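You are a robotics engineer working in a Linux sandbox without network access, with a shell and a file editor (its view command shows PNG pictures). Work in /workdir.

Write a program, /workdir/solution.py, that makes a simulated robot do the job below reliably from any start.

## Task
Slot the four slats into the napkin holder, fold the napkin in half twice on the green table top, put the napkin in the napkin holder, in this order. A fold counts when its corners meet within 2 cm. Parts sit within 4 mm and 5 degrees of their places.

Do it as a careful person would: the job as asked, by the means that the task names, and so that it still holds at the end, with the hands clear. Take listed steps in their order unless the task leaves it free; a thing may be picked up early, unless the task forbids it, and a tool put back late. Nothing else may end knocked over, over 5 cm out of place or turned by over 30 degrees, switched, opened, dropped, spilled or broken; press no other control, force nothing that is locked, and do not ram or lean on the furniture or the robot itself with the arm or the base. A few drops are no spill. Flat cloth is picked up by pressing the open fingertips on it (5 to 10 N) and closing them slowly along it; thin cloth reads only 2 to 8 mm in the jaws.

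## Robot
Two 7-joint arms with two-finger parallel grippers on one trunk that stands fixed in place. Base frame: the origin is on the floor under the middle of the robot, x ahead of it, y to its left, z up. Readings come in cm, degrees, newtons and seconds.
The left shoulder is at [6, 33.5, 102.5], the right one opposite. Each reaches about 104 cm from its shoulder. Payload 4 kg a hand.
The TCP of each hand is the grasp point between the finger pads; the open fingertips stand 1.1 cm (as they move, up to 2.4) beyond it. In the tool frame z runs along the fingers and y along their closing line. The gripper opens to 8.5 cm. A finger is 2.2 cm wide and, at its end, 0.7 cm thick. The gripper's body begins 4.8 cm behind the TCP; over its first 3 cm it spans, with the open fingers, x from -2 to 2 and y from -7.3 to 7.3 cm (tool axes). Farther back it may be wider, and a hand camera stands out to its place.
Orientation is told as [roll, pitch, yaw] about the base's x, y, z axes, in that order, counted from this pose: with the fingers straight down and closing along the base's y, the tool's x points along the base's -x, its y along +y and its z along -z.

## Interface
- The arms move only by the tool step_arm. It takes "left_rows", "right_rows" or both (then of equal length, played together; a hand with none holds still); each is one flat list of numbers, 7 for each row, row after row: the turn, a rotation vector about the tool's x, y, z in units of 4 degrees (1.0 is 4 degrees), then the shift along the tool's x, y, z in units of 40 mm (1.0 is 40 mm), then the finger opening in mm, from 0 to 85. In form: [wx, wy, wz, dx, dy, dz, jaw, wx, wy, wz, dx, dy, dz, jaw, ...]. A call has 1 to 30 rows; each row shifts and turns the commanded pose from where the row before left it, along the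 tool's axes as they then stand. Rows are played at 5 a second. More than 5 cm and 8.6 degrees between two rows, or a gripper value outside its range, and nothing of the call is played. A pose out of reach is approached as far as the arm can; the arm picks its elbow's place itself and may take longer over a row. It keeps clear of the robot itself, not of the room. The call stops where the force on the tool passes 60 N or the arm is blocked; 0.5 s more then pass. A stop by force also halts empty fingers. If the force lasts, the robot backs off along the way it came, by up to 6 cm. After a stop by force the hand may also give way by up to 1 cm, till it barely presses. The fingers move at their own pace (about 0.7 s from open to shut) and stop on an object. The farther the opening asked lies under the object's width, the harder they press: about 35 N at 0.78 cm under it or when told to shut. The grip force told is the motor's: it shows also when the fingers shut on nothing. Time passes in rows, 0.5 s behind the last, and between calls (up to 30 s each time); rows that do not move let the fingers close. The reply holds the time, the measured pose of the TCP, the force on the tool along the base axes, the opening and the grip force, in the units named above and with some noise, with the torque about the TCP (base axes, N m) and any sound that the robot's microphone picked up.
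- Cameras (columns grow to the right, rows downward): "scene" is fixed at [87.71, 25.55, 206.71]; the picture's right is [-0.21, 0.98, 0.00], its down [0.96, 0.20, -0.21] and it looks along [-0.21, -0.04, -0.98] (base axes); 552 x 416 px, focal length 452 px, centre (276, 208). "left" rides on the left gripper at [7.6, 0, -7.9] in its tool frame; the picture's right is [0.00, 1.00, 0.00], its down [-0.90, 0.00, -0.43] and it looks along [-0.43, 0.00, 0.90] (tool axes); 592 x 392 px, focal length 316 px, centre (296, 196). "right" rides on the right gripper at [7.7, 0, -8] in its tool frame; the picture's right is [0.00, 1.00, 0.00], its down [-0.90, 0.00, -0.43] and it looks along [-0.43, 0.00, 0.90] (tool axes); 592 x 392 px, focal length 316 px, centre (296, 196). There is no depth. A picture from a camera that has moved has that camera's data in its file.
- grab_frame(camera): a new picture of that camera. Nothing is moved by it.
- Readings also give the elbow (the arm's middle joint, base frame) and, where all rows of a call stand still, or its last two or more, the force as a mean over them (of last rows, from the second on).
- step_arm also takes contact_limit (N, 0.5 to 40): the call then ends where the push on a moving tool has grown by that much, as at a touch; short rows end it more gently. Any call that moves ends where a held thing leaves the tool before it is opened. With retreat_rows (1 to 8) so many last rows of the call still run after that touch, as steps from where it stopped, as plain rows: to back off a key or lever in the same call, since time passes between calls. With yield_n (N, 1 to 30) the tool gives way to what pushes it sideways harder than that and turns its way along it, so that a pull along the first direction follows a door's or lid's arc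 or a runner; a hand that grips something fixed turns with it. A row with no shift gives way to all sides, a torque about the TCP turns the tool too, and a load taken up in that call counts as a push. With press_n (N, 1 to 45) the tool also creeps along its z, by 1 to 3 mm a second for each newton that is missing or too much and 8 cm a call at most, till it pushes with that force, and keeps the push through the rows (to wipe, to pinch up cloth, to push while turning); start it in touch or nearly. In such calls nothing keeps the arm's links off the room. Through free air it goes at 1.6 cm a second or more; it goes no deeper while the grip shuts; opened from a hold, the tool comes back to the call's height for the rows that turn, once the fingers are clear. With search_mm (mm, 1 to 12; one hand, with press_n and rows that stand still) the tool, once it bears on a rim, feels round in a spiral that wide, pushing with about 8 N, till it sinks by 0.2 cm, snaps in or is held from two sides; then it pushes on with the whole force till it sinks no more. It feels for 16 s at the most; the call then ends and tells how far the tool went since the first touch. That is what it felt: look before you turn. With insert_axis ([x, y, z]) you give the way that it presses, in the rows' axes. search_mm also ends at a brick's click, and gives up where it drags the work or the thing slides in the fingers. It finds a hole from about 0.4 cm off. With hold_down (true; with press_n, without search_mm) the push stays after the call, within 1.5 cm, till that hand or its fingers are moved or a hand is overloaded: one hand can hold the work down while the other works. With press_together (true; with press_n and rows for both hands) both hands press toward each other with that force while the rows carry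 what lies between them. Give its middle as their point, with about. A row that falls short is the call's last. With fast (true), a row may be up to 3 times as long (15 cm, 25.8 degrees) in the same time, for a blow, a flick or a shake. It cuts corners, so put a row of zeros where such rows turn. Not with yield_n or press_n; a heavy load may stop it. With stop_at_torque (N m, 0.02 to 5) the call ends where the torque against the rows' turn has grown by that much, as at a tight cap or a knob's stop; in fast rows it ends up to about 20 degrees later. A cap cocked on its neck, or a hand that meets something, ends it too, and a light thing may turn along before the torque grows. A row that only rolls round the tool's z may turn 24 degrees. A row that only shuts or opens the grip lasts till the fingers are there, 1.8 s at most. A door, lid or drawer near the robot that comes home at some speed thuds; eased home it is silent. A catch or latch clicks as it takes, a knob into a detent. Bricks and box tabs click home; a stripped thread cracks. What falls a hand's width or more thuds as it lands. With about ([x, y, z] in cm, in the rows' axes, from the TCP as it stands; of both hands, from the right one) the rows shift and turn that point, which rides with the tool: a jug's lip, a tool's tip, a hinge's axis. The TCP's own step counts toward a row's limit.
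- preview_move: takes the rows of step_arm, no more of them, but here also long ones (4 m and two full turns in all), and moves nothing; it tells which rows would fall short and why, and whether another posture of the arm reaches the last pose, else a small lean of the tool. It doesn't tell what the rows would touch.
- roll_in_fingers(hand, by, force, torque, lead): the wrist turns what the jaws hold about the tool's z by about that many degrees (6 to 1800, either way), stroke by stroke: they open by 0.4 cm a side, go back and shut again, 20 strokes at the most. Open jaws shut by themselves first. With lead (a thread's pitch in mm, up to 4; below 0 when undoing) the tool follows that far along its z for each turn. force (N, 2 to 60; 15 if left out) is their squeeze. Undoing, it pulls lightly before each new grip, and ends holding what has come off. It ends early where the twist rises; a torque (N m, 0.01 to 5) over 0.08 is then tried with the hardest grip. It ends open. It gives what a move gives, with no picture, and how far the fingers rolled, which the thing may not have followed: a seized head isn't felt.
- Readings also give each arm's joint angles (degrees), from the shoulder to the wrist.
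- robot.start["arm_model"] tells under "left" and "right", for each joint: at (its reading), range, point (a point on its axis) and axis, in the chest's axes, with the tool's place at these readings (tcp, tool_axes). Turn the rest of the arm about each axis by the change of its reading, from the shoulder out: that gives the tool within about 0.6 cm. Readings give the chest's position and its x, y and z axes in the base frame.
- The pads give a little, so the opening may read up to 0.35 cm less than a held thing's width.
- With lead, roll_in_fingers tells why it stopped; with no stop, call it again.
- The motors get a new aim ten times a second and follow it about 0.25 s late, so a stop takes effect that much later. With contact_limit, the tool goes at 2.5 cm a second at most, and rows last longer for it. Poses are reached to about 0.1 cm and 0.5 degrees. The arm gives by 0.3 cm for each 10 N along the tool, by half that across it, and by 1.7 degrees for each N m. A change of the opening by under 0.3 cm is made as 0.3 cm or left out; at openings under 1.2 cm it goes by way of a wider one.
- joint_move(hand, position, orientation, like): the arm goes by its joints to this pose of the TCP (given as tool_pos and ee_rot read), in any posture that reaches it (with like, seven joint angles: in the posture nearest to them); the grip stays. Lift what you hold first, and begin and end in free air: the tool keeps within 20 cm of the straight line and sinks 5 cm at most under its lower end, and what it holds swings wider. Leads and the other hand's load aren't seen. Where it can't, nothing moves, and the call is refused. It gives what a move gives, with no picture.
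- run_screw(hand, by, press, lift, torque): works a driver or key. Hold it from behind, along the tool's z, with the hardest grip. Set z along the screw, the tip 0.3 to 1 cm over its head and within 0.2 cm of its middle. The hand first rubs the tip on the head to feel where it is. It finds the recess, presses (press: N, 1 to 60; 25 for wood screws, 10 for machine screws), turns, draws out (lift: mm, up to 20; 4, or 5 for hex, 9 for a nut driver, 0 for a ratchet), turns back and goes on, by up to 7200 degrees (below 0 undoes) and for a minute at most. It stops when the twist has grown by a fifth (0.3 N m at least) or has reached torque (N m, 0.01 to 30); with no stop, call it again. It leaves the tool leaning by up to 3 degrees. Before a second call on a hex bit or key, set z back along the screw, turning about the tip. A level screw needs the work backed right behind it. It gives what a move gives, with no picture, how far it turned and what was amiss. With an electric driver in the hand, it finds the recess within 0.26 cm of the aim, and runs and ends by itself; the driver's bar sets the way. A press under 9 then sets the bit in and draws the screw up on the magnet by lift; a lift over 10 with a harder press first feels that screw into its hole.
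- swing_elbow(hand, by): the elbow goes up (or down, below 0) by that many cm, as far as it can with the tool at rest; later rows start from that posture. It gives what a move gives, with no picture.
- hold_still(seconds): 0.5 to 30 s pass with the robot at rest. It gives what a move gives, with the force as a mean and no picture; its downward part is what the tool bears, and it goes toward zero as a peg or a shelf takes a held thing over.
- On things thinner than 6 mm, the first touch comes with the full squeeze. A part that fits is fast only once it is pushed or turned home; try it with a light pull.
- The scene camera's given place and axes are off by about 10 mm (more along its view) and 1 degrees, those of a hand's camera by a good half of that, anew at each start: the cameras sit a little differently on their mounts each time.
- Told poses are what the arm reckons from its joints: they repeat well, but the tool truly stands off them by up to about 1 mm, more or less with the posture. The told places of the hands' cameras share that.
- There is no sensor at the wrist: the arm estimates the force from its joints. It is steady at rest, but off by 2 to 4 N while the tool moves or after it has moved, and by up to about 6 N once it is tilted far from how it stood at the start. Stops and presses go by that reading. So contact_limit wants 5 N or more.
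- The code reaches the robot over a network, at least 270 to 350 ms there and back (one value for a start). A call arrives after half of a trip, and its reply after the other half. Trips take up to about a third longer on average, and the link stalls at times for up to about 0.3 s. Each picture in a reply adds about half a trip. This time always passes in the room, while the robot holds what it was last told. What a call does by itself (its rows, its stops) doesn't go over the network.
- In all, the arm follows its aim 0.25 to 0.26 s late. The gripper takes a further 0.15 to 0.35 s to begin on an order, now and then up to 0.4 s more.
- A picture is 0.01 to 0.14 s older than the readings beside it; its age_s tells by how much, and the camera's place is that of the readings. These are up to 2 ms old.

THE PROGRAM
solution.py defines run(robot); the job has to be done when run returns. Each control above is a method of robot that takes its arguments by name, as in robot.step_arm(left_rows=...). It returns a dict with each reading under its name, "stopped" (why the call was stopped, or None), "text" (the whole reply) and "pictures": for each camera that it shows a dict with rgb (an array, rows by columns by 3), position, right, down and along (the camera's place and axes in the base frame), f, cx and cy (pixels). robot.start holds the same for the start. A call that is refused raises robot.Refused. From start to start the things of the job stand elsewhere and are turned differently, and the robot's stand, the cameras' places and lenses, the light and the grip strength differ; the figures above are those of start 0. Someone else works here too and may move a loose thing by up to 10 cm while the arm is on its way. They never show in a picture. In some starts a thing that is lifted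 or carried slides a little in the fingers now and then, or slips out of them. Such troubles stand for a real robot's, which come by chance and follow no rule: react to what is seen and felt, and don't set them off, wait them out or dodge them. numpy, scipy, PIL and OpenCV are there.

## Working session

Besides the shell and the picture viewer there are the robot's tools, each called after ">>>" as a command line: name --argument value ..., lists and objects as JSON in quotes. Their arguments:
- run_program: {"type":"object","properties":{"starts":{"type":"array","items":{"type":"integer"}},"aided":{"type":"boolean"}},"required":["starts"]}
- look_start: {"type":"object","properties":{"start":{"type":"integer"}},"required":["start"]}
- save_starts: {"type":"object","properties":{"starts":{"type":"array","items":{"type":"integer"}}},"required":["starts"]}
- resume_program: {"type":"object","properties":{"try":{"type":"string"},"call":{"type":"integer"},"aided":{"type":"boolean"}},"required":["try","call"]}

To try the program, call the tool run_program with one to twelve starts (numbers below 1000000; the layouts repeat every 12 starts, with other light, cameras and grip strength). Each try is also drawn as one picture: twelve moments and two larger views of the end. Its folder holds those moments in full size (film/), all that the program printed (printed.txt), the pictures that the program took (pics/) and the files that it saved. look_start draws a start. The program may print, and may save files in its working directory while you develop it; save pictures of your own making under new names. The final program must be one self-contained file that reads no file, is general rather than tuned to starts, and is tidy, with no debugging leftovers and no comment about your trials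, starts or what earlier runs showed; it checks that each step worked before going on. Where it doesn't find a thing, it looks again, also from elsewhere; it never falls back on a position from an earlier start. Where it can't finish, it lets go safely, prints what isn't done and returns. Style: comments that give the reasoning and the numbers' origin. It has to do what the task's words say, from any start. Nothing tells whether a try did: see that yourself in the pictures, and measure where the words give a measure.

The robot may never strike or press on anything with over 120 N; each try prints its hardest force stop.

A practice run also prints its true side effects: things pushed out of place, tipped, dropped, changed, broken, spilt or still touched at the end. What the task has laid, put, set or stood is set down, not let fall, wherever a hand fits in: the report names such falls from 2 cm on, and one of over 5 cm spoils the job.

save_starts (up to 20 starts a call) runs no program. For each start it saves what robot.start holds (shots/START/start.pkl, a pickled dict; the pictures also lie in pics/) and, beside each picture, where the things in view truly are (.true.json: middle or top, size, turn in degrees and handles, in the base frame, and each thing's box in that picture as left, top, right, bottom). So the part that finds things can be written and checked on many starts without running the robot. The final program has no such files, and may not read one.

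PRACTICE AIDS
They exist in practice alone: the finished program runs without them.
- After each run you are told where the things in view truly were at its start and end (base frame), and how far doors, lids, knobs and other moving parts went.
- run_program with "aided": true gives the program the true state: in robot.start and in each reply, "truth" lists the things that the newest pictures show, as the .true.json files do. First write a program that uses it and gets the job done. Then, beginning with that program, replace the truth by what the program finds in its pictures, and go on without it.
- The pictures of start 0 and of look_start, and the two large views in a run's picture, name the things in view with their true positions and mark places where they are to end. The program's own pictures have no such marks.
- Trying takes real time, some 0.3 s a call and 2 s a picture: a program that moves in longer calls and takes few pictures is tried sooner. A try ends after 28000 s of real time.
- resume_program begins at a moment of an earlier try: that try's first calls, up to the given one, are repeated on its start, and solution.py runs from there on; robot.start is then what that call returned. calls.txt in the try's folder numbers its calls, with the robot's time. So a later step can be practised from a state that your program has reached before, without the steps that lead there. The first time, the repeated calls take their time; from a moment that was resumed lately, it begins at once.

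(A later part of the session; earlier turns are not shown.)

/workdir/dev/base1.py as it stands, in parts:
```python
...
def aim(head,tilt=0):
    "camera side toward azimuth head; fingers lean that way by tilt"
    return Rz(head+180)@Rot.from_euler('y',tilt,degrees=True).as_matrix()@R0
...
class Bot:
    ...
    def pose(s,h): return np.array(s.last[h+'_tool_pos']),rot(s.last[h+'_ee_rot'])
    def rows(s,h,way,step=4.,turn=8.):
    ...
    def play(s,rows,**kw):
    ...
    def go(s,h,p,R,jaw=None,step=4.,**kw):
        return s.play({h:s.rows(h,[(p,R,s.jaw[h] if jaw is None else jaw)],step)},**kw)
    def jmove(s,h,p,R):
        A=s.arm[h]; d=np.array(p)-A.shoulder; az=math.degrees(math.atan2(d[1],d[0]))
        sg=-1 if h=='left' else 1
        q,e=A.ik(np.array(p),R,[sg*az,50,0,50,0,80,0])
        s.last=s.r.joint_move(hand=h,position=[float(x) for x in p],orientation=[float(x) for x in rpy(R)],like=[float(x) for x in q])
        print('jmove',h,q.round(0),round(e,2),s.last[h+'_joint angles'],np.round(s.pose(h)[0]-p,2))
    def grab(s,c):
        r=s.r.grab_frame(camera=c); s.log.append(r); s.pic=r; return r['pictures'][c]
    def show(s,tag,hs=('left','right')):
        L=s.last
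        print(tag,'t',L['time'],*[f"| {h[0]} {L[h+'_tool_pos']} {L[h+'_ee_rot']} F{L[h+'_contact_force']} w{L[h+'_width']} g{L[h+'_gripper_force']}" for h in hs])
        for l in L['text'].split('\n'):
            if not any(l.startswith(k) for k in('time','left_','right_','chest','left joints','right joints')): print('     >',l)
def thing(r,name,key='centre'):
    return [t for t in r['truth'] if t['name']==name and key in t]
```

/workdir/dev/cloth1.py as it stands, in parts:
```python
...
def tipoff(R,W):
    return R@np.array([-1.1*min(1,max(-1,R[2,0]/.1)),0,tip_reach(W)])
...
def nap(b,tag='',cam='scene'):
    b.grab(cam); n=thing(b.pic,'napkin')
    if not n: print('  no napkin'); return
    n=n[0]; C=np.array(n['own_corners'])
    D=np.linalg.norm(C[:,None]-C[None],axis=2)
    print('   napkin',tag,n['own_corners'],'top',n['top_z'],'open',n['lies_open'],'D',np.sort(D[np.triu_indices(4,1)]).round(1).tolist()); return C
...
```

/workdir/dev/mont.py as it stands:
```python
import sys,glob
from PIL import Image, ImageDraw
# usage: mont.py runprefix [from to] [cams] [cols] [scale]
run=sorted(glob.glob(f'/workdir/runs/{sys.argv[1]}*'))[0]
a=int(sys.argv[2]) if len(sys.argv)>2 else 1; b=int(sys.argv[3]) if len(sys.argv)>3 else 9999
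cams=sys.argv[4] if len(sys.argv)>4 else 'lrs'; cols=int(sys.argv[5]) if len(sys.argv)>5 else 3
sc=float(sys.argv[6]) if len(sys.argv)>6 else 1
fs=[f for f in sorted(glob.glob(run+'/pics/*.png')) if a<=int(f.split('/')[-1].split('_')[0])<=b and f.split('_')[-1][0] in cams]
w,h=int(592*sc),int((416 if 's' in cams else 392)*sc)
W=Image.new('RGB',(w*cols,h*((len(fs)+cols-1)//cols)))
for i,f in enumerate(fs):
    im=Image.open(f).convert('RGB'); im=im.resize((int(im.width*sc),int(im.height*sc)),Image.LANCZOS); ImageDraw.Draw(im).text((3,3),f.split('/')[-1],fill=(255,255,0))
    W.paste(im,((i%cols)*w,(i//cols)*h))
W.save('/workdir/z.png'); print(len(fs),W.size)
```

>>> run_program --starts '[5,6,9]' --aided true

```text
start 5: the program ran to its end; ended at 55 s after 25 calls; force stops 0; side effects: none; picture: runs/005_start5/film.png
truly, at the start (base frame, cm): napkin holder middle [64.1, -9.2, 76.1], turned 2.0 degrees; side slat middle [57.2, 52.8, 76.6], turned -73.0 degrees; side slat middle [60.4, 53.8, 76.6], turned -73.0 degrees; side slat middle [63.7, 54.8, 76.6], turned -73.0 degrees; side slat middle [66.9, 55.8, 76.6], turned -73.0 degrees; napkin middle [70.3, 24.9, 74.0], its own corners [[53.8, 41.9, 74.1], [53.6, 9.5, 74.1], [85.9, 8.6, 74.1], [86.2, 41.0, 74.1]], 100% lying open; green table top top [79.8, 25.0, 74.0], turned -90.0 degrees; napkin holder top [64.1, -9.2, 75.0], turned 2.0 degrees; slotted block middle [62.1, 54.3, 74.9], turned -73.0 degrees
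truly, at the end (base frame, cm): napkin holder middle [64.1, -9.2, 76.1], turned 2.0 degrees; side slat middle [57.2, 52.8, 76.6], turned -73.0 degrees; side slat middle [60.4, 53.8, 76.6], turned -73.0 degrees; side slat middle [63.7, 54.8, 76.6], turned -73.0 degrees; side slat middle [66.9, 55.8, 76.6], turned -73.0 degrees; napkin middle [56.9, 25.6, 74.3], its own corners [[62.8, 42.6, 74.1], [62.5, 10.1, 74.1], [65.7, 9.5, 74.1], [65.1, 41.0, 74.1]], 52% lying open; green table top top [79.8, 25.0, 74.0], turned -90.0 degrees; napkin holder top [64.1, -9.2, 75.0], turned 2.0 degrees; slotted block middle [62.1, 54.3, 74.9], turned -73.0 degrees
variant A
left 10
jmove left [-10.  54.  -0.  47. -10.  80. 102.] 0.0 [-10.4, 54.6, -0.3, 46.8, -9.5, 80.6, 101.7] [0.03 0.   0.01]
right 32
jmove right [ 23.  65.  -0.  32. -31.  72.  74.] 0.0 [22.7, 64.8, -1.1, 32.1, -29.7, 72.0, 73.5] [ 0.02 -0.05  0.02]
closed t 25.7 | l [70.19, 39.14, 76.71] [-0.4, 10.2, 90.1] F[1.1, 0.6, 8.6] w0.24 g37.1
closed t 34.5 | r [70.01, 10.64, 76.74] [0.4, 32.4, -89.9] F[0.1, -1.6, 8.2] w0.24 g36.7
up t 39.1 | l [69.93, 39.35, 93.92] [0.2, 10.2, 89.7] F[-0.3, -1.4, 0.2] w0.24 g37.0 | r [69.63, 10.22, 93.92] [-0.3, 31.5, -90.2] F[0.7, -0.2, 1.9] w0.24 g36.8
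   napkin up [[70.2, 42.2, 78.5], [67.0, 10.5, 79.4], [70.1, 9.4, 78.6], [70.5, 41.5, 78.8]] top 93.0 open 0.1 D [0.8, 3.4, 31.2, 31.9, 32.1, 32.8]
   napkin half [[64.6, 42.2, 74.1], [63.5, 9.9, 74.1], [64.8, 9.4, 74.1], [64.9, 41.3, 74.1]] top 85.2 open 0.25 D [0.9, 1.4, 31.4, 31.9, 32.3, 32.8]
down t 46.8 | l [52.97, 39.26, 77.08] [0.0, 10.1, 90.2] F[0.7, 0.7, 0.2] w0.24 g37.0 | r [52.75, 10.09, 77.23] [0.0, 32.1, -90.2] F[0.8, 0.5, 3.2] w0.24 g37.3
   napkin down [[62.8, 42.5, 74.1], [62.5, 10.1, 74.1], [65.5, 9.4, 74.1], [64.9, 41.0, 74.1]] top 76.4 open 0.46 D [2.6, 3.1, 31.0, 31.6, 32.4, 33.2]
up t 53.1 | l [53.05, 39.25, 91.12] [-0.1, 10.0, 89.7] F[0.9, -0.4, -1.7] w8.53 g0.0 | r [52.68, 10.12, 91.06] [0.0, 32.0, -90.1] F[0.2, -0.2, -0.8] w8.48 g0.0
   napkin end [[62.8, 42.6, 74.1], [62.5, 10.1, 74.1], [65.7, 9.5, 74.1], [65.1, 41.0, 74.1]] top 76.2 open 0.52 D [2.8, 3.3, 31.0, 31.5, 32.5, 33.2]

start 6: the program ran to its end; ended at 51 s after 23 calls; force stops 0; side effects: none; picture: runs/005_start6/film.png
truly, at the start (base frame, cm): napkin holder middle [70.8, -8.5, 76.1], turned 118.0 degrees; side slat middle [59.0, 52.8, 76.6], turned -70.0 degrees; side slat middle [62.2, 54.0, 76.6], turned -70.0 degrees; side slat middle [65.4, 55.1, 76.6], turned -70.0 degrees; side slat middle [68.6, 56.3, 76.6], turned -70.0 degrees; napkin middle [70.3, 24.9, 74.0], its own corners [[53.8, 41.9, 74.1], [53.6, 9.5, 74.1], [85.9, 8.6, 74.1], [86.2, 41.0, 74.1]], 100% lying open; green table top top [79.8, 25.0, 74.0], turned -90.0 degrees; napkin holder top [70.8, -8.5, 75.0], turned 118.0 degrees; slotted block middle [63.8, 54.5, 74.9], turned -70.0 degrees
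truly, at the end (base frame, cm): napkin holder middle [70.8, -8.5, 76.1], turned 118.0 degrees; side slat middle [59.0, 52.9, 76.6], turned -70.0 degrees; side slat middle [62.2, 54.0, 76.6], turned -70.0 degrees; side slat middle [65.4, 55.1, 76.6], turned -70.0 degrees; side slat middle [68.6, 56.3, 76.6], turned -70.0 degrees; napkin middle [64.6, 31.8, 74.7], its own corners [[47.9, 41.7, 73.7], [61.3, 12.2, 74.1], [80.6, 30.8, 74.1], [56.3, 41.3, 75.0]], 62% lying open; green table top top [79.8, 25.0, 74.0], turned -90.0 degrees; napkin holder top [70.8, -8.5, 75.0], turned 118.0 degrees; slotted block middle [63.8, 54.5, 74.9], turned -70.0 degrees
variant B
left 26
jmove left [-13.  72.  -0.  13. -22.  82.  59.] 0.0 [-13.4, 72.3, -0.9, 12.1, -21.3, 81.8, 58.6] [-0.   -0.    0.03]
right 37
jmove right [ 24.  72.  -0.  18. -15.  56.  26.] 0.0 [24.2, 72.5, 1.1, 17.6, -16.2, 55.8, 25.6] [0.03 0.   0.  ]
closed t 25.1 | l [85.17, 39.6, 76.76] [-0.5, 26.4, 134.6] F[-0.9, -0.2, 7.3] w0.2 g29.8
closed t 34.3 | r [84.67, 9.91, 76.61] [0.4, 38.0, -134.8] F[-1.9, 2.7, 7.9] w0.0 g23.2
half t 38.1 | l [69.82, 40.49, 88.49] [0.4, 25.4, 135.2] F[0.3, 0.7, 0.3] w0.2 g29.5 | r [69.25, 9.59, 88.0] [-0.2, 36.1, -135.2] F[-1.4, 0.1, -1.9] w0.0 g23.8
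   napkin half [[50.2, 39.5, 74.1], [61.9, 9.3, 74.1], [88.9, 23.8, 74.1], [70.0, 40.4, 85.8]] top 87.6 open 0.78 D [23.0, 27.7, 30.6, 32.4, 34.2, 41.8]
down t 43.0 | l [54.98, 40.75, 77.16] [0.0, 26.2, 134.9] F[0.7, 0.4, -0.6] w0.2 g29.5 | r [54.39, 10.37, 77.03] [0.1, 37.1, -135.1] F[-1.0, 1.2, -1.1] w0.0 g23.0
   napkin down [[47.9, 41.7, 73.8], [61.3, 12.2, 74.1], [80.5, 30.8, 74.1], [55.1, 40.6, 74.5]] top 78.7 open 0.61 D [7.3, 26.7, 27.2, 29.1, 32.4, 34.4]
up t 49.3 | l [55.03, 40.74, 91.18] [-0.2, 25.7, 135.0] F[-0.5, 0.3, 0.2] w8.47 g0.1 | r [54.39, 10.28, 91.09] [-0.3, 37.0, -135.0] F[-1.8, 1.1, -2.2] w8.51 g0.1
   napkin end [[47.9, 41.7, 73.7], [61.3, 12.2, 74.1], [80.6, 30.8, 74.1], [56.3, 41.3, 75.0]] top 79.1 open 0.62 D [8.5, 26.5, 26.8, 29.5, 32.4, 34.5]

start 9: the program ran to its end; ended at 49 s after 23 calls; force stops 0; side effects: none; picture: runs/005_start9/film.png
truly, at the start (base frame, cm): napkin holder middle [72.5, -11.8, 76.1], turned -162.0 degrees; side slat middle [57.8, 57.2, 76.6], turned -74.0 degrees; side slat middle [61.1, 58.1, 76.6], turned -74.0 degrees; side slat middle [64.4, 59.1, 76.6], turned -74.0 degrees; side slat middle [67.6, 60.0, 76.6], turned -74.0 degrees; napkin middle [70.3, 25.0, 74.0], its own corners [[53.8, 41.9, 74.1], [53.6, 9.5, 74.1], [85.9, 8.7, 74.1], [86.1, 41.0, 74.1]], 100% lying open; green table top top [79.8, 25.0, 74.0], turned -90.0 degrees; napkin holder top [72.5, -11.8, 75.0], turned -162.0 degrees; slotted block middle [62.7, 58.6, 74.9], turned -74.0 degrees
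truly, at the end (base frame, cm): napkin holder middle [72.5, -11.8, 76.1], turned -162.0 degrees; side slat middle [57.8, 57.2, 76.6], turned -74.0 degrees; side slat middle [61.1, 58.1, 76.6], turned -74.0 degrees; side slat middle [64.4, 59.1, 76.6], turned -74.0 degrees; side slat middle [67.6, 60.0, 76.6], turned -74.0 degrees; napkin middle [63.1, 29.3, 74.4], its own corners [[48.4, 40.8, 73.9], [59.2, 10.3, 74.1], [78.7, 28.3, 74.1], [54.4, 41.1, 74.2]], 59% lying open; green table top top [79.8, 25.0, 74.0], turned -90.0 degrees; napkin holder top [72.5, -11.8, 75.0], turned -162.0 degrees; slotted block middle [62.7, 58.6, 74.9], turned -74.0 degrees
variant C
left 15
jmove left [-5. 75.  1.  4. -2. 88.  5.] 2.32 [-4.0, 74.8, 44.9, 1.5, -45.9, 88.9, 4.7] [-0.19  0.04 -0.01]
right 37
jmove right [ 33.  74.   0.  15.  13.  57. -21.] 0.0 [32.9, 73.4, 1.4, 15.1, 11.2, 56.4, -21.1] [-0.04 -0.01  0.12]
closed t 25.6 | l [85.61, 38.53, 76.79] [0.1, 15.8, 179.9] F[0.8, -0.8, 7.5] w0.17 g39.8
closed t 33.8 | r [84.52, 11.17, 76.69] [-0.5, 37.9, -165.3] F[0.5, 0.4, 7.9] w0.0 g31.6
STOP stopped in row 3 (right hand): the held thing left the tool; the commanded pose is now the measured one
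half t 35.9 | l [84.2, 39.14, 80.44] [0.1, 14.3, -179.7] F[-1.2, -0.5, -1.7] w0.17 g39.6 | r [82.95, 10.53, 80.19] [0.5, 35.8, -165.1] F[1.8, -0.1, -0.9] w0.0 g32.3
     > stopped in row 3 (right hand): the held thing left the tool; the commanded pose is now the measured one
   napkin half [[54.8, 41.8, 74.1], [56.2, 9.5, 74.1], [87.6, 11.9, 74.1], [84.5, 39.3, 77.7]] top 79.4 open 0.97 D [27.8, 30.0, 31.5, 32.3, 41.3, 44.4]
down t 41.5 | l [55.39, 39.75, 77.08] [-0.2, 14.9, 179.8] F[0.0, 0.6, -0.2] w0.17 g39.8 | r [54.21, 11.56, 77.08] [0.0, 37.0, -165.1] F[0.8, -0.5, 0.7] w0.0 g32.1
   napkin down [[48.4, 40.8, 73.9], [59.2, 10.3, 74.1], [78.7, 28.3, 74.1], [55.7, 39.8, 74.4]] top 76.6 open 0.59 D [7.4, 25.7, 26.5, 29.7, 32.4, 32.8]
up t 47.5 | l [55.4, 39.71, 91.18] [0.2, 15.1, -179.6] F[-1.2, 0.8, -2.6] w8.48 g0.0 | r [54.17, 11.51, 91.12] [-0.1, 37.2, -165.0] F[1.2, -0.6, -0.9] w8.51 g0.0
   napkin end [[48.4, 40.8, 73.9], [59.2, 10.3, 74.1], [78.7, 28.3, 74.1], [54.4, 41.1, 74.2]] top 76.5 open 0.59 D [6.0, 26.5, 27.5, 31.2, 32.4, 32.8]
```

```bash
cd /workdir; for r in 005 006 007; do python3 dev/mont.py $r 1 999 lrs 6 0.5; cp z.png z$r.png; done; python3 -c "
from PIL import Image
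ims=[Image.open(f'/workdir/z{r}.png') for r in ('005','006','007')]
W=Image.new('RGB',(ims[0].width,sum(i.height for i in ims))); y=0
for i in ims: W.paste(i,(0,y)); y+=i.height
W.save('/workdir/z.png')"; rm z00*.png
```

```text
12 (1776, 416)Traceback (most recent call last):
  File "/workdir/dev/mont.py", line 4, in <module>
    run=sorted(glob.glob(f'/workdir/runs/{sys.argv[1]}*'))[0]
        ~~~~~~~~~~~~~~~~~~~~~~~~~~~~~~~~~~~~~~~~~~~~~~~~~~^^^
IndexError: list index out of range
Traceback (most recent call last):
  File "/workdir/dev/mont.py", line 4, in <module>
    run=sorted(glob.glob(f'/workdir/runs/{sys.argv[1]}*'))[0]
        ~~~~~~~~~~~~~~~~~~~~~~~~~~~~~~~~~~~~~~~~~~~~~~~~~~^^^
IndexError: list index out of range
```

View /workdir/z.png

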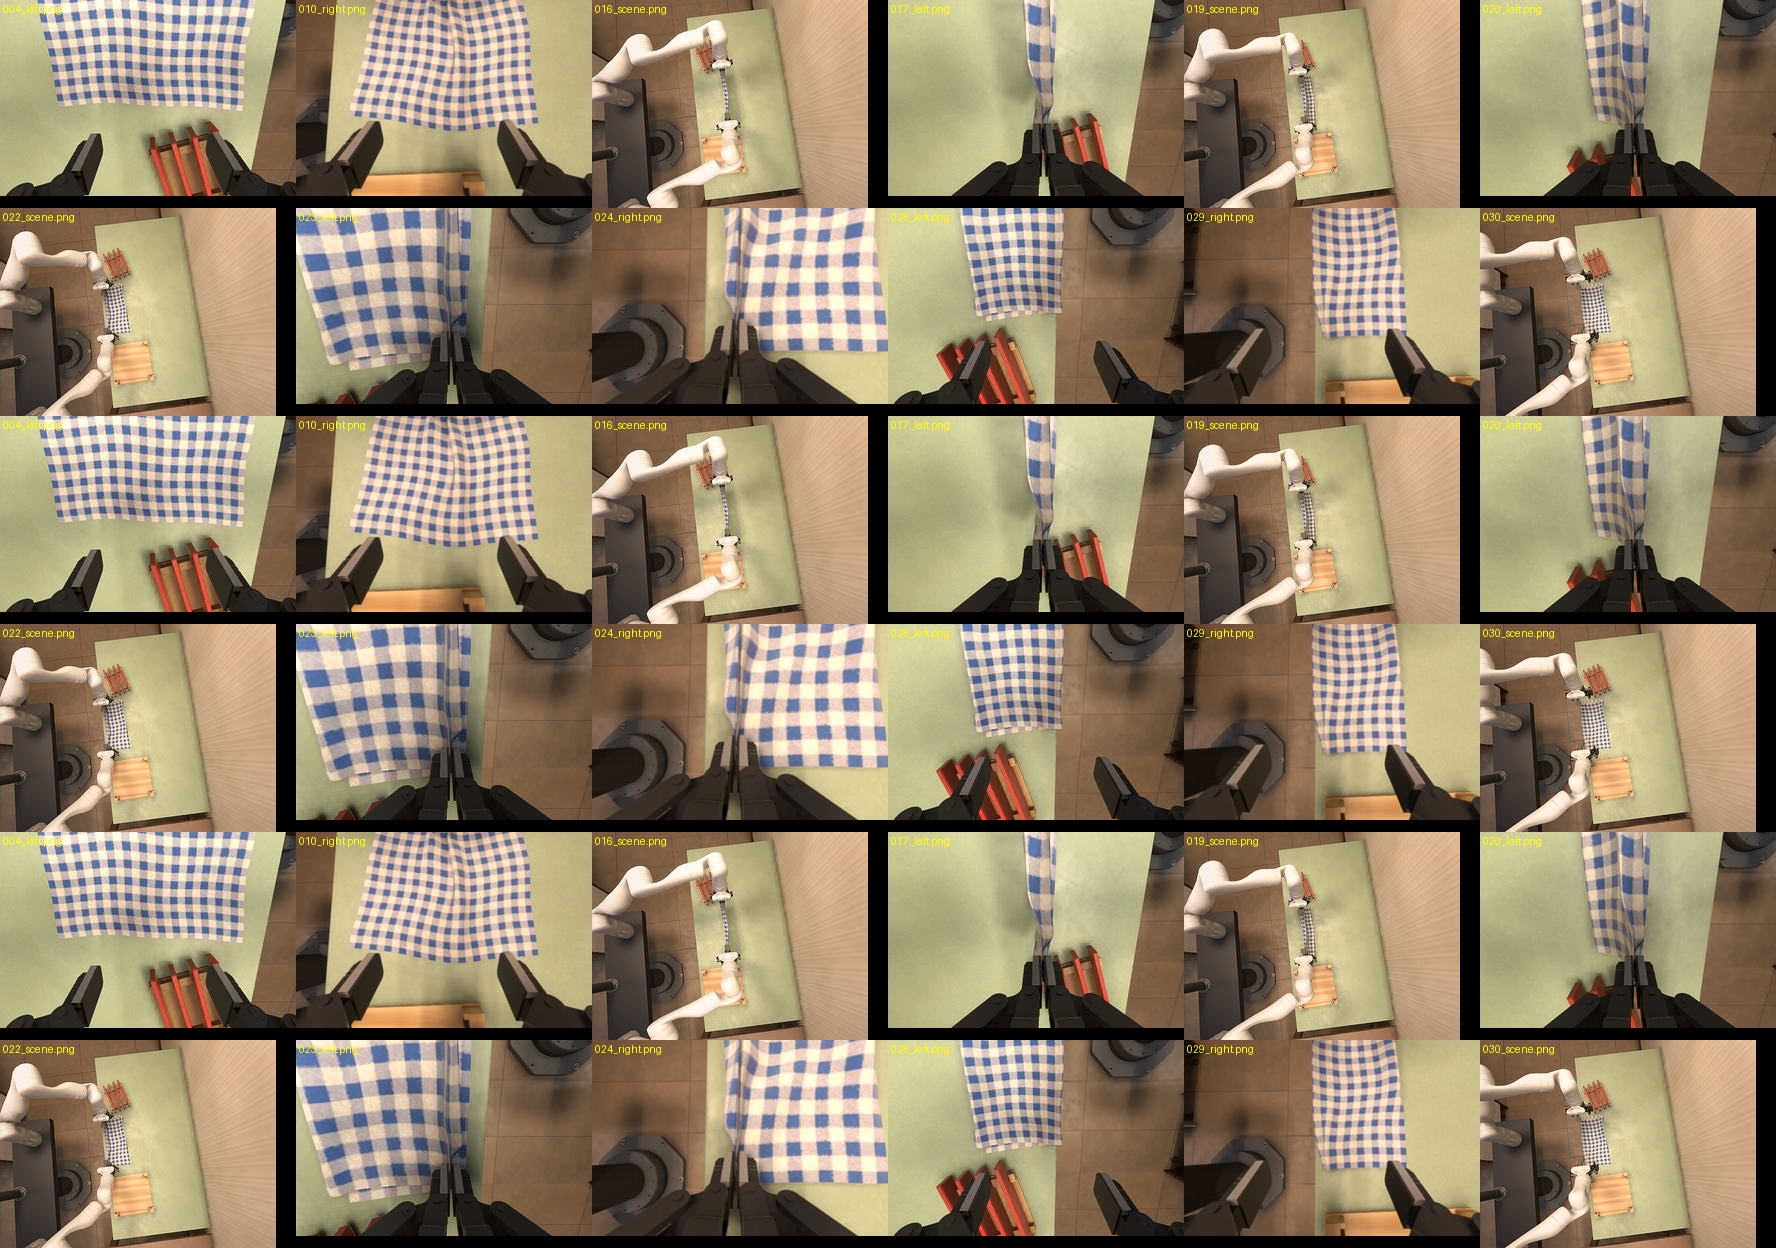

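```bash
cd /workdir && cat dev/base1.py dev/cloth1.py > solution.py; cat >> solution.py <<'EOF'
def run(robot):
    b=Bot(robot)
    C=np.array(thing(robot.start,'napkin')[0]['own_corners']); c=C.mean(0)
    W,dx={64.1:(6,0),70.8:(4.5,0),72.5:(6,1.2),73.1:(8.4,0)}[thing(robot.start,'napkin holder')[0]['centre'][0]]
    print('variant',W,dx)
    def corner(sx,sy): return C[np.argmax((C-c)@[sx,sy,0])]
    g=(corner(1,-1)+corner(-1,-1))/2+[dx,.8,0]
    h='left'; R=aim(90,0)
    b.jmove(h,g-tipoff(R,W)+[0,0,14],R)
    b.jmove('right',[g[0],g[1]-8,92],aim(90,70))
    b.go('right',[g[0],g[1]-6.5,82.5],aim(90,72))
    off=tipoff(R,W); g=np.array([g[0],g[1],74.1])
    b.play({h:b.rows(h,[(g-off+[0,0,2],R,W*10)])+[]})
    b.go(h,g-off+[0,0,0.3],R,W*10,step=1)
    b.play({h:[[0]*6+[W*10]]*4},press_n=8); b.grab('right')
    ws=np.linspace(W*10,0,9)[1:]
    for k in range(4):
        b.play({h:[[0]*6+[w] for w in ws[2*k:2*k+2]]},press_n=8); b.show('closing',[h]); nap(b,'','right')
    p=b.pose(h)[0]
    for z in (2,5,9):
        b.go(h,p+[0,0,z],R,step=1); b.show('lift',[h]); nap(b,'','right')
    b.go(h,p+[0,0,19],R,step=1); b.go('right',[g[0],g[1]-9,92],aim(90,75)); b.show('lift',[h]); nap(b,'','right'); nap(b)
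EOF
sed -i 's/run=sorted(glob.glob(f.\/workdir\/runs\/{sys.argv\[1\]}\*.))\[0\]/run=sorted(glob.glob(f"\/workdir\/runs\/{sys.argv[1]}"))[0]/' dev/mont.py
cat > dev/mm.py <<'EOF'
import sys,glob
from PIL import Image, ImageDraw
# usage: mm.py runglob from to cams cols scale [crop l t r b]
runs=sorted(glob.glob(f'/workdir/runs/{sys.argv[1]}'))
a,b,cams,cols,sc=int(sys.argv[2]),int(sys.argv[3]),sys.argv[4],int(sys.argv[5]),float(sys.argv[6])
crop=tuple(map(int,sys.argv[7:11])) if len(sys.argv)>7 else None
w,h=(592,416 if 's' in cams else 392) if not crop else (crop[2]-crop[0],crop[3]-crop[1])
w,h=int(w*sc),int(h*sc); cells=[]
for run in runs:
    fs=sorted([f for f in glob.glob(run+'/pics/*.png') if a<=int(f.split('/')[-1].split('_')[0])<=b and f.split('_')[-1][0] in cams],key=lambda f:int(f.split('/')[-1].split('_')[0]))
    cells+=fs+[None]*(-len(fs)%cols)
W=Image.new('RGB',(w*cols,h*(len(cells)//cols)))
for i,f in enumerate(cells):
    if f is None: continue
    im=Image.open(f).convert('RGB')
    if crop: im=im.crop(crop)
    im=im.resize((int(im.width*sc),int(im.height*sc)),Image.LANCZOS); ImageDraw.Draw(im).text((3,3),f.split('/')[-3][4:]+' '+f.split('/')[-1][:-4],fill=(255,255,0))
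    W.paste(im,((i%cols)*w,(i//cols)*h))
W.save('/workdir/z.png'); print(len(cells),W.size)
EOF
```

```text
(no output)
```

>>> run_program --starts '[5,6,9,3]' --aided true

```text
start 5: the program ran to its end; ended at 36 s after 25 calls; force stops 0; side effects: nh napkin is still touched; picture: runs/006_start5/film.png
truly, at the start (base frame, cm): napkin holder middle [64.1, -9.2, 76.1], turned 2.0 degrees; side slat middle [57.2, 52.8, 76.6], turned -73.0 degrees; side slat middle [60.4, 53.8, 76.6], turned -73.0 degrees; side slat middle [63.7, 54.8, 76.6], turned -73.0 degrees; side slat middle [66.9, 55.8, 76.6], turned -73.0 degrees; napkin middle [70.3, 24.9, 74.0], its own corners [[53.8, 41.9, 74.1], [53.6, 9.5, 74.1], [85.9, 8.6, 74.1], [86.2, 41.0, 74.1]], 100% lying open; green table top top [79.8, 25.0, 74.0], turned -90.0 degrees; napkin holder top [64.1, -9.2, 75.0], turned 2.0 degrees; slotted block middle [62.1, 54.3, 74.9], turned -73.0 degrees
truly, at the end (base frame, cm): napkin holder middle [64.1, -9.2, 76.1], turned 2.0 degrees; side slat middle [57.2, 52.8, 76.6], turned -73.0 degrees; side slat middle [60.4, 53.8, 76.6], turned -73.0 degrees; side slat middle [63.7, 54.8, 76.6], turned -73.0 degrees; side slat middle [66.9, 55.8, 76.6], turned -73.0 degrees; napkin middle [70.6, 16.8, 80.9], its own corners [[55.5, 28.2, 74.1], [69.6, 7.4, 82.4], [64.5, 4.5, 82.5], [86.6, 24.4, 74.1]], 45% lying open; green table top top [79.8, 25.0, 74.0], turned -90.0 degrees
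variant 6 0
jmove left [  20.   60.    0.   34.   -0.   85. -110.] 0.0 [20.1, 60.1, 0.7, 34.5, -0.6, 85.3, -109.7] [ 0.05 -0.02 -0.  ]
jmove right [  5.  65.  -0.  60. -76.  75. 122.] 0.0 [3.8, 65.2, -2.8, 59.4, -73.8, 73.6, 121.5] [ 0.06 -0.06 -0.06]
closing t 17.2 | l [69.99, 9.73, 76.31] [0.0, -0.2, -90.3] F[-1.0, 0.2, 8.1] w4.44 g1.9
   napkin  [[53.9, 41.2, 74.1], [54.8, 8.8, 74.1], [85.3, 8.0, 74.1], [86.2, 40.3, 74.1]] top 75.1 open 1.0 D [30.5, 32.3, 32.3, 32.4, 44.5, 45.7]
closing t 19.7 | l [69.99, 9.68, 76.52] [0.3, 0.0, -90.3] F[-1.8, 0.8, 9.2] w2.84 g2.5
   napkin  [[53.8, 40.5, 74.1], [55.8, 8.1, 74.1], [84.3, 7.1, 74.1], [86.2, 39.4, 74.1]] top 75.7 open 0.98 D [28.5, 32.4, 32.4, 32.5, 43.6, 45.2]
closing t 22.0 | l [69.98, 9.7, 76.57] [0.1, -0.3, -90.2] F[-1.0, 0.8, 7.9] w1.36 g2.2
   napkin  [[53.9, 39.9, 74.1], [56.8, 7.6, 74.1], [83.2, 6.2, 74.1], [86.2, 38.4, 74.1]] top 76.0 open 0.96 D [26.4, 32.3, 32.3, 32.4, 42.6, 44.7]
closing t 24.1 | l [69.93, 9.69, 76.55] [0.3, 0.0, -90.2] F[-1.0, 0.4, 8.3] w0.2 g37.8
   napkin  [[53.9, 39.7, 74.1], [57.4, 7.5, 74.1], [82.5, 6.0, 74.1], [86.3, 38.1, 74.1]] top 76.0 open 0.93 D [25.1, 32.3, 32.4, 32.4, 42.1, 44.2]
lift t 25.8 | l [69.75, 9.85, 77.84] [-0.2, 0.1, -90.2] F[0.1, 0.7, -0.9] w0.2 g36.5
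   napkin  [[54.0, 39.7, 74.1], [57.4, 7.4, 74.1], [82.0, 5.9, 74.1], [86.3, 37.9, 74.1]] top 76.9 open 0.92 D [24.6, 32.3, 32.4, 32.5, 42.0, 43.9]
lift t 28.0 | l [69.94, 9.69, 81.54] [-0.2, 0.1, -89.7] F[1.2, -0.4, -0.9] w0.2 g36.9
   napkin  [[54.0, 38.9, 74.1], [59.2, 6.8, 74.1], [80.6, 5.4, 74.1], [86.3, 37.1, 74.1]] top 80.3 open 0.88 D [21.4, 32.2, 32.4, 32.5, 40.7, 42.8]
lift t 30.3 | l [69.96, 9.67, 85.56] [-0.2, 0.1, -90.2] F[0.7, 0.2, -2.0] w0.2 g36.8
   napkin  [[54.3, 37.1, 74.1], [63.7, 6.1, 74.3], [76.1, 4.1, 74.1], [86.6, 34.5, 74.1]] top 84.3 open 0.75 D [12.6, 32.2, 32.4, 32.4, 36.5, 39.6]
lift t 35.0 | l [69.9, 9.69, 95.56] [0.0, 0.0, -89.7] F[0.4, 0.3, -1.4] w0.2 g36.7
   napkin  [[55.5, 28.2, 74.1], [69.7, 7.4, 82.4], [64.5, 4.5, 82.5], [86.6, 24.4, 74.1]] top 94.3 open 0.45 D [6.0, 25.4, 26.5, 26.7, 30.9, 31.3]
   napkin  [[55.5, 28.2, 74.1], [69.7, 7.4, 82.4], [64.5, 4.6, 82.5], [86.6, 24.4, 74.1]] top 94.3 open 0.45 D [5.9, 25.4, 26.5, 26.6, 30.8, 31.3]

start 6: the program ran to its end; ended at 37 s after 25 calls; force stops 0; side effects: nh napkin is still touched; picture: runs/006_start6/film.png
truly, at the start (base frame, cm): napkin holder middle [70.8, -8.5, 76.1], turned 118.0 degrees; side slat middle [59.0, 52.8, 76.6], turned -70.0 degrees; side slat middle [62.2, 54.0, 76.6], turned -70.0 degrees; side slat middle [65.4, 55.1, 76.6], turned -70.0 degrees; side slat middle [68.6, 56.3, 76.6], turned -70.0 degrees; napkin middle [70.3, 24.9, 74.0], its own corners [[53.8, 41.9, 74.1], [53.6, 9.5, 74.1], [85.9, 8.6, 74.1], [86.2, 41.0, 74.1]], 100% lying open; green table top top [79.8, 25.0, 74.0], turned -90.0 degrees; napkin holder top [70.8, -8.5, 75.0], turned 118.0 degrees; slotted block middle [63.8, 54.5, 74.9], turned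 -70.0 degrees
truly, at the end (base frame, cm): napkin holder middle [70.8, -8.5, 76.1], turned 118.0 degrees; side slat middle [59.0, 52.8, 76.6], turned -70.0 degrees; side slat middle [62.2, 54.0, 76.6], turned -70.0 degrees; side slat middle [65.4, 55.1, 76.6], turned -70.0 degrees; side slat middle [68.6, 56.3, 76.6], turned -70.0 degrees; napkin middle [70.2, 16.8, 80.5], its own corners [[54.5, 25.6, 74.1], [72.7, 9.5, 79.2], [69.2, 7.0, 79.2], [84.0, 25.3, 74.1]], 47% lying open; green table top top [79.8, 25.0, 74.0], turned -90.0 degrees
variant 4.5 0
jmove left [  20.   60.    0.   34.   -0.   86. -110.] 0.0 [20.3, 60.2, 1.9, 33.8, -1.7, 86.1, -109.3] [-0.03 -0.07 -0.04]
jmove right [  5.  65.  -0.  60. -76.  75. 122.] 0.0 [4.0, 65.0, -2.5, 59.4, -73.8, 73.5, 121.0] [ 0.06 -0.02  0.  ]
closing t 16.4 | l [69.75, 9.84, 76.47] [0.2, -0.2, -90.3] F[-0.8, -0.7, 8.0] w3.37 g1.2
   napkin  [[53.8, 41.4, 74.1], [54.3, 9.1, 74.1], [85.4, 8.3, 74.1], [86.2, 40.6, 74.1]] top 75.1 open 1.0 D [31.1, 32.3, 32.3, 32.4, 44.8, 45.8]
closing t 18.8 | l [69.85, 9.81, 76.53] [0.1, -0.1, -90.2] F[-1.0, -0.5, 8.5] w2.16 g1.1
   napkin  [[53.9, 41.1, 74.1], [55.0, 8.7, 74.1], [84.8, 7.9, 74.1], [86.2, 40.3, 74.1]] top 75.5 open 1.0 D [29.8, 32.3, 32.4, 32.4, 44.4, 45.4]
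closing t 21.2 | l [69.84, 9.82, 76.55] [0.4, -0.2, -90.2] F[-0.4, -1.0, 7.5] w0.99 g0.7
   napkin  [[53.9, 40.6, 74.1], [55.9, 8.3, 74.1], [84.1, 7.6, 74.1], [86.2, 39.9, 74.1]] top 75.6 open 0.98 D [28.2, 32.3, 32.4, 32.4, 43.8, 44.7]
closing t 24.1 | l [69.9, 9.8, 76.53] [0.5, -0.1, -90.2] F[-0.2, -0.5, 7.8] w0.2 g30.1
   napkin  [[53.9, 40.5, 74.1], [56.2, 8.2, 74.1], [84.1, 7.6, 74.1], [86.2, 39.9, 74.1]] top 75.6 open 0.98 D [27.9, 32.3, 32.4, 32.4, 43.6, 44.7]
lift t 25.9 | l [69.73, 9.93, 77.94] [-0.6, -0.1, -90.1] F[-0.9, -0.3, -0.6] w0.2 g29.2
   napkin  [[53.9, 40.6, 74.1], [56.0, 8.3, 74.1], [83.9, 7.5, 74.1], [86.2, 39.8, 74.1]] top 76.9 open 0.97 D [27.9, 32.3, 32.4, 32.4, 43.6, 44.7]
lift t 28.1 | l [69.91, 9.73, 81.47] [0.1, 0.1, -90.1] F[0.0, 0.2, -0.3] w0.2 g29.7
   napkin  [[53.8, 39.2, 74.1], [57.9, 7.0, 74.1], [82.4, 6.6, 74.1], [86.1, 38.7, 74.1]] top 80.6 open 0.92 D [24.5, 32.3, 32.3, 32.5, 42.4, 43.4]
lift t 30.5 | l [69.83, 9.79, 85.53] [0.2, 0.1, -89.6] F[-1.2, -1.0, 0.5] w0.2 g29.8
   napkin  [[53.8, 36.9, 74.1], [62.1, 5.6, 74.1], [78.5, 5.6, 74.1], [85.7, 36.5, 74.1]] top 84.6 open 0.82 D [16.4, 31.7, 31.9, 32.4, 38.9, 39.9]
lift t 35.8 | l [69.96, 9.8, 95.62] [-0.4, -0.1, -90.1] F[0.5, -0.4, 0.2] w0.2 g29.8
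   napkin  [[54.5, 25.6, 74.1], [72.7, 9.5, 79.2], [69.1, 7.0, 79.2], [84.0, 25.3, 74.1]] top 94.6 open 0.47 D [4.4, 20.1, 24.1, 24.2, 24.8, 29.5]
   napkin  [[54.5, 25.6, 74.1], [72.7, 9.5, 79.2], [69.2, 7.1, 79.2], [84.0, 25.3, 74.1]] top 94.6 open 0.47 D [4.2, 20.1, 24.0, 24.2, 24.8, 29.5]

start 9: the program ran to its end; ended at 37 s after 25 calls; force stops 0; side effects: nh napkin is still touched; picture: runs/006_start9/film.png
truly, at the start (base frame, cm): napkin holder middle [72.5, -11.8, 76.1], turned -162.0 degrees; side slat middle [57.8, 57.2, 76.6], turned -74.0 degrees; side slat middle [61.1, 58.1, 76.6], turned -74.0 degrees; side slat middle [64.4, 59.1, 76.6], turned -74.0 degrees; side slat middle [67.6, 60.0, 76.6], turned -74.0 degrees; napkin middle [70.3, 25.0, 74.0], its own corners [[53.8, 41.9, 74.1], [53.6, 9.5, 74.1], [85.9, 8.7, 74.1], [86.1, 41.0, 74.1]], 100% lying open; green table top top [79.8, 25.0, 74.0], turned -90.0 degrees; napkin holder top [72.5, -11.8, 75.0], turned -162.0 degrees; slotted block middle [62.7, 58.6, 74.9], turned -74.0 degrees
truly, at the end (base frame, cm): napkin holder middle [72.5, -11.8, 76.1], turned -162.0 degrees; side slat middle [57.8, 57.2, 76.6], turned -74.0 degrees; side slat middle [61.1, 58.1, 76.6], turned -74.0 degrees; side slat middle [64.4, 59.1, 76.6], turned -74.0 degrees; side slat middle [67.6, 60.0, 76.6], turned -74.0 degrees; napkin middle [71.1, 17.1, 80.8], its own corners [[55.4, 26.3, 74.1], [72.2, 7.7, 78.9], [71.7, 6.6, 81.0], [85.0, 24.7, 74.1]], 46% lying open; green table top top [79.8, 25.0, 74.0], turned -90.0 degrees
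variant 6 1.2
jmove left [  19.   63.    0.   28.    0.   89. -109.] 0.0 [19.9, 63.1, 2.1, 27.9, -2.0, 89.1, -108.8] [-0.01  0.03  0.03]
jmove right [  5.  66.  -0.  56. -75.  75. 119.] 0.0 [3.5, 66.7, -3.7, 55.5, -72.3, 73.7, 118.9] [ 0.02 -0.03 -0.07]
closing t 17.8 | l [71.18, 9.82, 76.37] [0.3, -0.1, -89.7] F[-1.5, 0.3, 8.8] w4.37 g1.4
   napkin  [[53.9, 41.2, 74.1], [54.8, 8.9, 74.1], [85.1, 8.1, 74.1], [86.3, 40.5, 74.1]] top 75.5 open 1.0 D [30.3, 32.3, 32.4, 32.4, 44.6, 45.5]
closing t 20.2 | l [71.06, 9.85, 76.54] [0.4, -0.2, -89.7] F[-1.6, -0.3, 8.6] w2.83 g1.5
   napkin  [[53.9, 40.9, 74.1], [55.5, 8.6, 74.1], [84.2, 7.7, 74.1], [86.3, 40.0, 74.1]] top 75.7 open 0.99 D [28.7, 32.3, 32.4, 32.4, 44.0, 44.9]
closing t 22.8 | l [71.07, 9.8, 76.6] [0.4, 0.2, -89.7] F[-1.5, -0.6, 8.1] w1.32 g2.2
   napkin  [[54.0, 40.4, 74.1], [56.5, 8.1, 74.1], [83.4, 7.2, 74.1], [86.4, 39.5, 74.1]] top 75.9 open 0.96 D [26.9, 32.4, 32.4, 32.4, 43.4, 44.3]
closing t 25.1 | l [71.16, 9.83, 76.59] [0.5, -0.1, -89.7] F[-1.5, -0.3, 6.7] w0.2 g39.8
   napkin  [[54.2, 39.9, 74.1], [57.3, 7.6, 74.1], [82.4, 6.3, 74.1], [86.5, 38.4, 74.1]] top 76.2 open 0.93 D [25.1, 32.3, 32.4, 32.4, 42.4, 43.9]
lift t 26.8 | l [71.0, 9.94, 77.89] [-0.4, 0.1, -90.2] F[0.3, 0.1, -1.3] w0.2 g39.7
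   napkin  [[54.2, 39.9, 74.1], [57.0, 7.6, 74.1], [82.4, 6.4, 74.1], [86.5, 38.4, 74.1]] top 77.1 open 0.94 D [25.4, 32.3, 32.3, 32.4, 42.6, 43.8]
lift t 28.8 | l [71.08, 9.83, 81.58] [0.2, 0.1, -89.7] F[1.0, 0.8, -1.9] w0.2 g39.3
   napkin  [[54.2, 38.7, 74.1], [58.9, 6.6, 74.1], [81.3, 6.1, 74.1], [86.4, 38.0, 74.1]] top 80.8 open 0.89 D [22.4, 32.2, 32.3, 32.4, 41.7, 42.4]
lift t 31.2 | l [71.25, 9.81, 85.6] [-0.3, 0.1, -90.2] F[-0.7, 0.5, -2.0] w0.2 g39.8
   napkin  [[54.3, 35.9, 74.1], [63.1, 4.7, 74.1], [77.4, 5.0, 74.1], [86.2, 35.9, 74.1]] top 84.8 open 0.79 D [14.3, 31.9, 32.1, 32.4, 38.6, 38.8]
lift t 36.1 | l [71.08, 9.81, 95.56] [-0.1, 0.1, -90.2] F[-0.2, 0.5, -1.1] w0.2 g39.9
   napkin  [[55.4, 26.3, 74.1], [72.2, 7.7, 78.9], [71.6, 6.6, 81.0], [85.0, 24.7, 74.1]] top 94.8 open 0.46 D [2.4, 21.8, 23.6, 25.5, 26.4, 29.6]
   napkin  [[55.4, 26.3, 74.1], [72.3, 7.7, 78.9], [71.7, 6.6, 81.0], [85.0, 24.7, 74.1]] top 94.8 open 0.46 D [2.4, 21.8, 23.5, 25.6, 26.5, 29.6]

start 3: the program ran to its end; ended at 43 s after 25 calls; force stops 0; side effects: nh napkin is still touched; picture: runs/006_start3/film.png
truly, at the start (base frame, cm): napkin holder middle [73.1, -8.2, 76.1], turned 153.0 degrees; side slat middle [64.3, 61.3, 76.6], turned -123.0 degrees; side slat middle [67.1, 59.5, 76.6], turned -123.0 degrees; side slat middle [70.0, 57.6, 76.6], turned -123.0 degrees; side slat middle [72.9, 55.8, 76.6], turned -123.0 degrees; napkin middle [70.3, 25.0, 74.0], its own corners [[53.8, 41.9, 74.1], [53.6, 9.5, 74.1], [85.9, 8.7, 74.1], [86.1, 41.0, 74.1]], 100% lying open; green table top top [79.8, 25.0, 74.0], turned -90.0 degrees; napkin holder top [73.1, -8.2, 75.0], turned 153.0 degrees
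truly, at the end (base frame, cm): napkin holder middle [73.1, -8.2, 76.1], turned 153.0 degrees; side slat middle [64.3, 61.3, 76.6], turned -123.0 degrees; side slat middle [67.1, 59.5, 76.6], turned -123.0 degrees; side slat middle [70.0, 57.6, 76.6], turned -123.0 degrees; side slat middle [72.9, 55.8, 76.6], turned -123.0 degrees; napkin middle [70.3, 16.1, 80.8], its own corners [[54.8, 24.7, 74.1], [73.1, 9.0, 81.2], [66.5, 3.1, 82.8], [84.3, 23.4, 74.1]], 45% lying open; green table top top [79.8, 25.0, 74.0], turned -90.0 degrees
variant 8.4 0
jmove left [  20.   60.    0.   36.   -0.   84. -110.] 0.0 [20.5, 60.1, 2.1, 35.7, -1.7, 84.2, -109.5] [-0.05 -0.05  0.07]
jmove right [  5.  65.  -0.  60. -76.  75. 122.] 0.0 [4.1, 64.9, -2.6, 59.5, -73.8, 73.4, 121.2] [ 0.02  0.01 -0.02]
closing t 17.6 | l [69.94, 9.82, 75.94] [0.3, 0.1, -90.2] F[1.4, 0.0, 10.3] w6.36 g2.8
   napkin  [[53.8, 41.1, 74.1], [55.2, 8.8, 74.1], [85.0, 8.2, 74.1], [86.2, 40.5, 74.1]] top 75.5 open 1.0 D [29.8, 32.3, 32.3, 32.4, 44.3, 45.3]
closing t 20.1 | l [69.84, 9.83, 76.35] [0.3, -0.2, -90.2] F[-0.5, 0.4, 10.0] w4.24 g1.5
   napkin  [[53.8, 40.7, 74.1], [56.1, 8.4, 74.1], [83.8, 7.7, 74.1], [86.2, 39.9, 74.1]] top 75.6 open 0.97 D [27.7, 32.3, 32.4, 32.4, 43.6, 44.6]
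closing t 22.7 | l [69.81, 9.83, 76.54] [0.4, -0.1, -90.2] F[-1.3, 1.1, 7.5] w2.08 g1.6
   napkin  [[53.8, 40.1, 74.1], [57.3, 7.9, 74.1], [82.8, 7.1, 74.1], [86.2, 39.2, 74.1]] top 76.2 open 0.94 D [25.5, 32.3, 32.4, 32.4, 42.6, 43.9]
closing t 29.6 | l [70.0, 9.87, 76.55] [0.4, -0.2, -90.2] F[2.5, 0.2, 7.8] w0.24 g8.4
   napkin  [[54.0, 39.6, 74.1], [58.1, 7.5, 74.1], [82.1, 6.4, 74.1], [86.3, 38.5, 74.1]] top 76.5 open 0.91 D [24.0, 32.3, 32.4, 32.4, 41.9, 43.5]
lift t 31.2 | l [69.72, 9.95, 77.86] [-0.2, 0.4, -89.7] F[1.6, 1.6, -0.8] w0.24 g7.9
   napkin  [[54.0, 39.7, 74.1], [57.9, 7.5, 74.1], [81.8, 6.4, 74.1], [86.3, 38.4, 74.1]] top 77.5 open 0.91 D [23.9, 32.3, 32.3, 32.4, 42.0, 43.4]
lift t 33.4 | l [69.97, 9.84, 81.51] [0.0, 0.0, -90.2] F[-0.3, 0.2, 0.6] w0.24 g7.9
   napkin  [[54.2, 38.5, 74.1], [61.0, 6.8, 74.1], [80.7, 5.2, 74.1], [86.3, 37.1, 74.1]] top 81.0 open 0.86 D [19.8, 32.1, 32.4, 32.4, 39.5, 42.6]
lift t 35.7 | l [70.08, 9.92, 85.51] [0.0, 0.0, -90.2] F[0.4, -0.9, -1.1] w0.24 g7.5
   napkin  [[54.4, 36.4, 74.1], [66.8, 7.1, 74.1], [77.5, 3.4, 75.2], [86.1, 34.4, 74.1]] top 85.0 open 0.74 D [11.4, 31.8, 31.8, 32.2, 33.4, 40.3]
lift t 41.4 | l [70.01, 9.94, 95.47] [-0.4, -0.3, -89.7] F[2.7, -2.9, -1.3] w0.24 g7.4
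   napkin  [[54.8, 24.7, 74.1], [73.1, 9.0, 81.2], [66.6, 3.1, 82.8], [84.3, 23.4, 74.1]] top 94.9 open 0.45 D [8.9, 19.6, 25.1, 26.1, 28.3, 29.5]
   napkin  [[54.8, 24.7, 74.1], [73.1, 9.0, 81.2], [66.6, 3.1, 82.8], [84.3, 23.4, 74.1]] top 94.9 open 0.45 D [8.9, 19.6, 25.1, 26.1, 28.3, 29.5]
```

```bash
cd /workdir; python3 dev/mm.py '006*' 1 999 r 9 1.0 196 60 396 330
```

```text
36 (1800, 1080)
```

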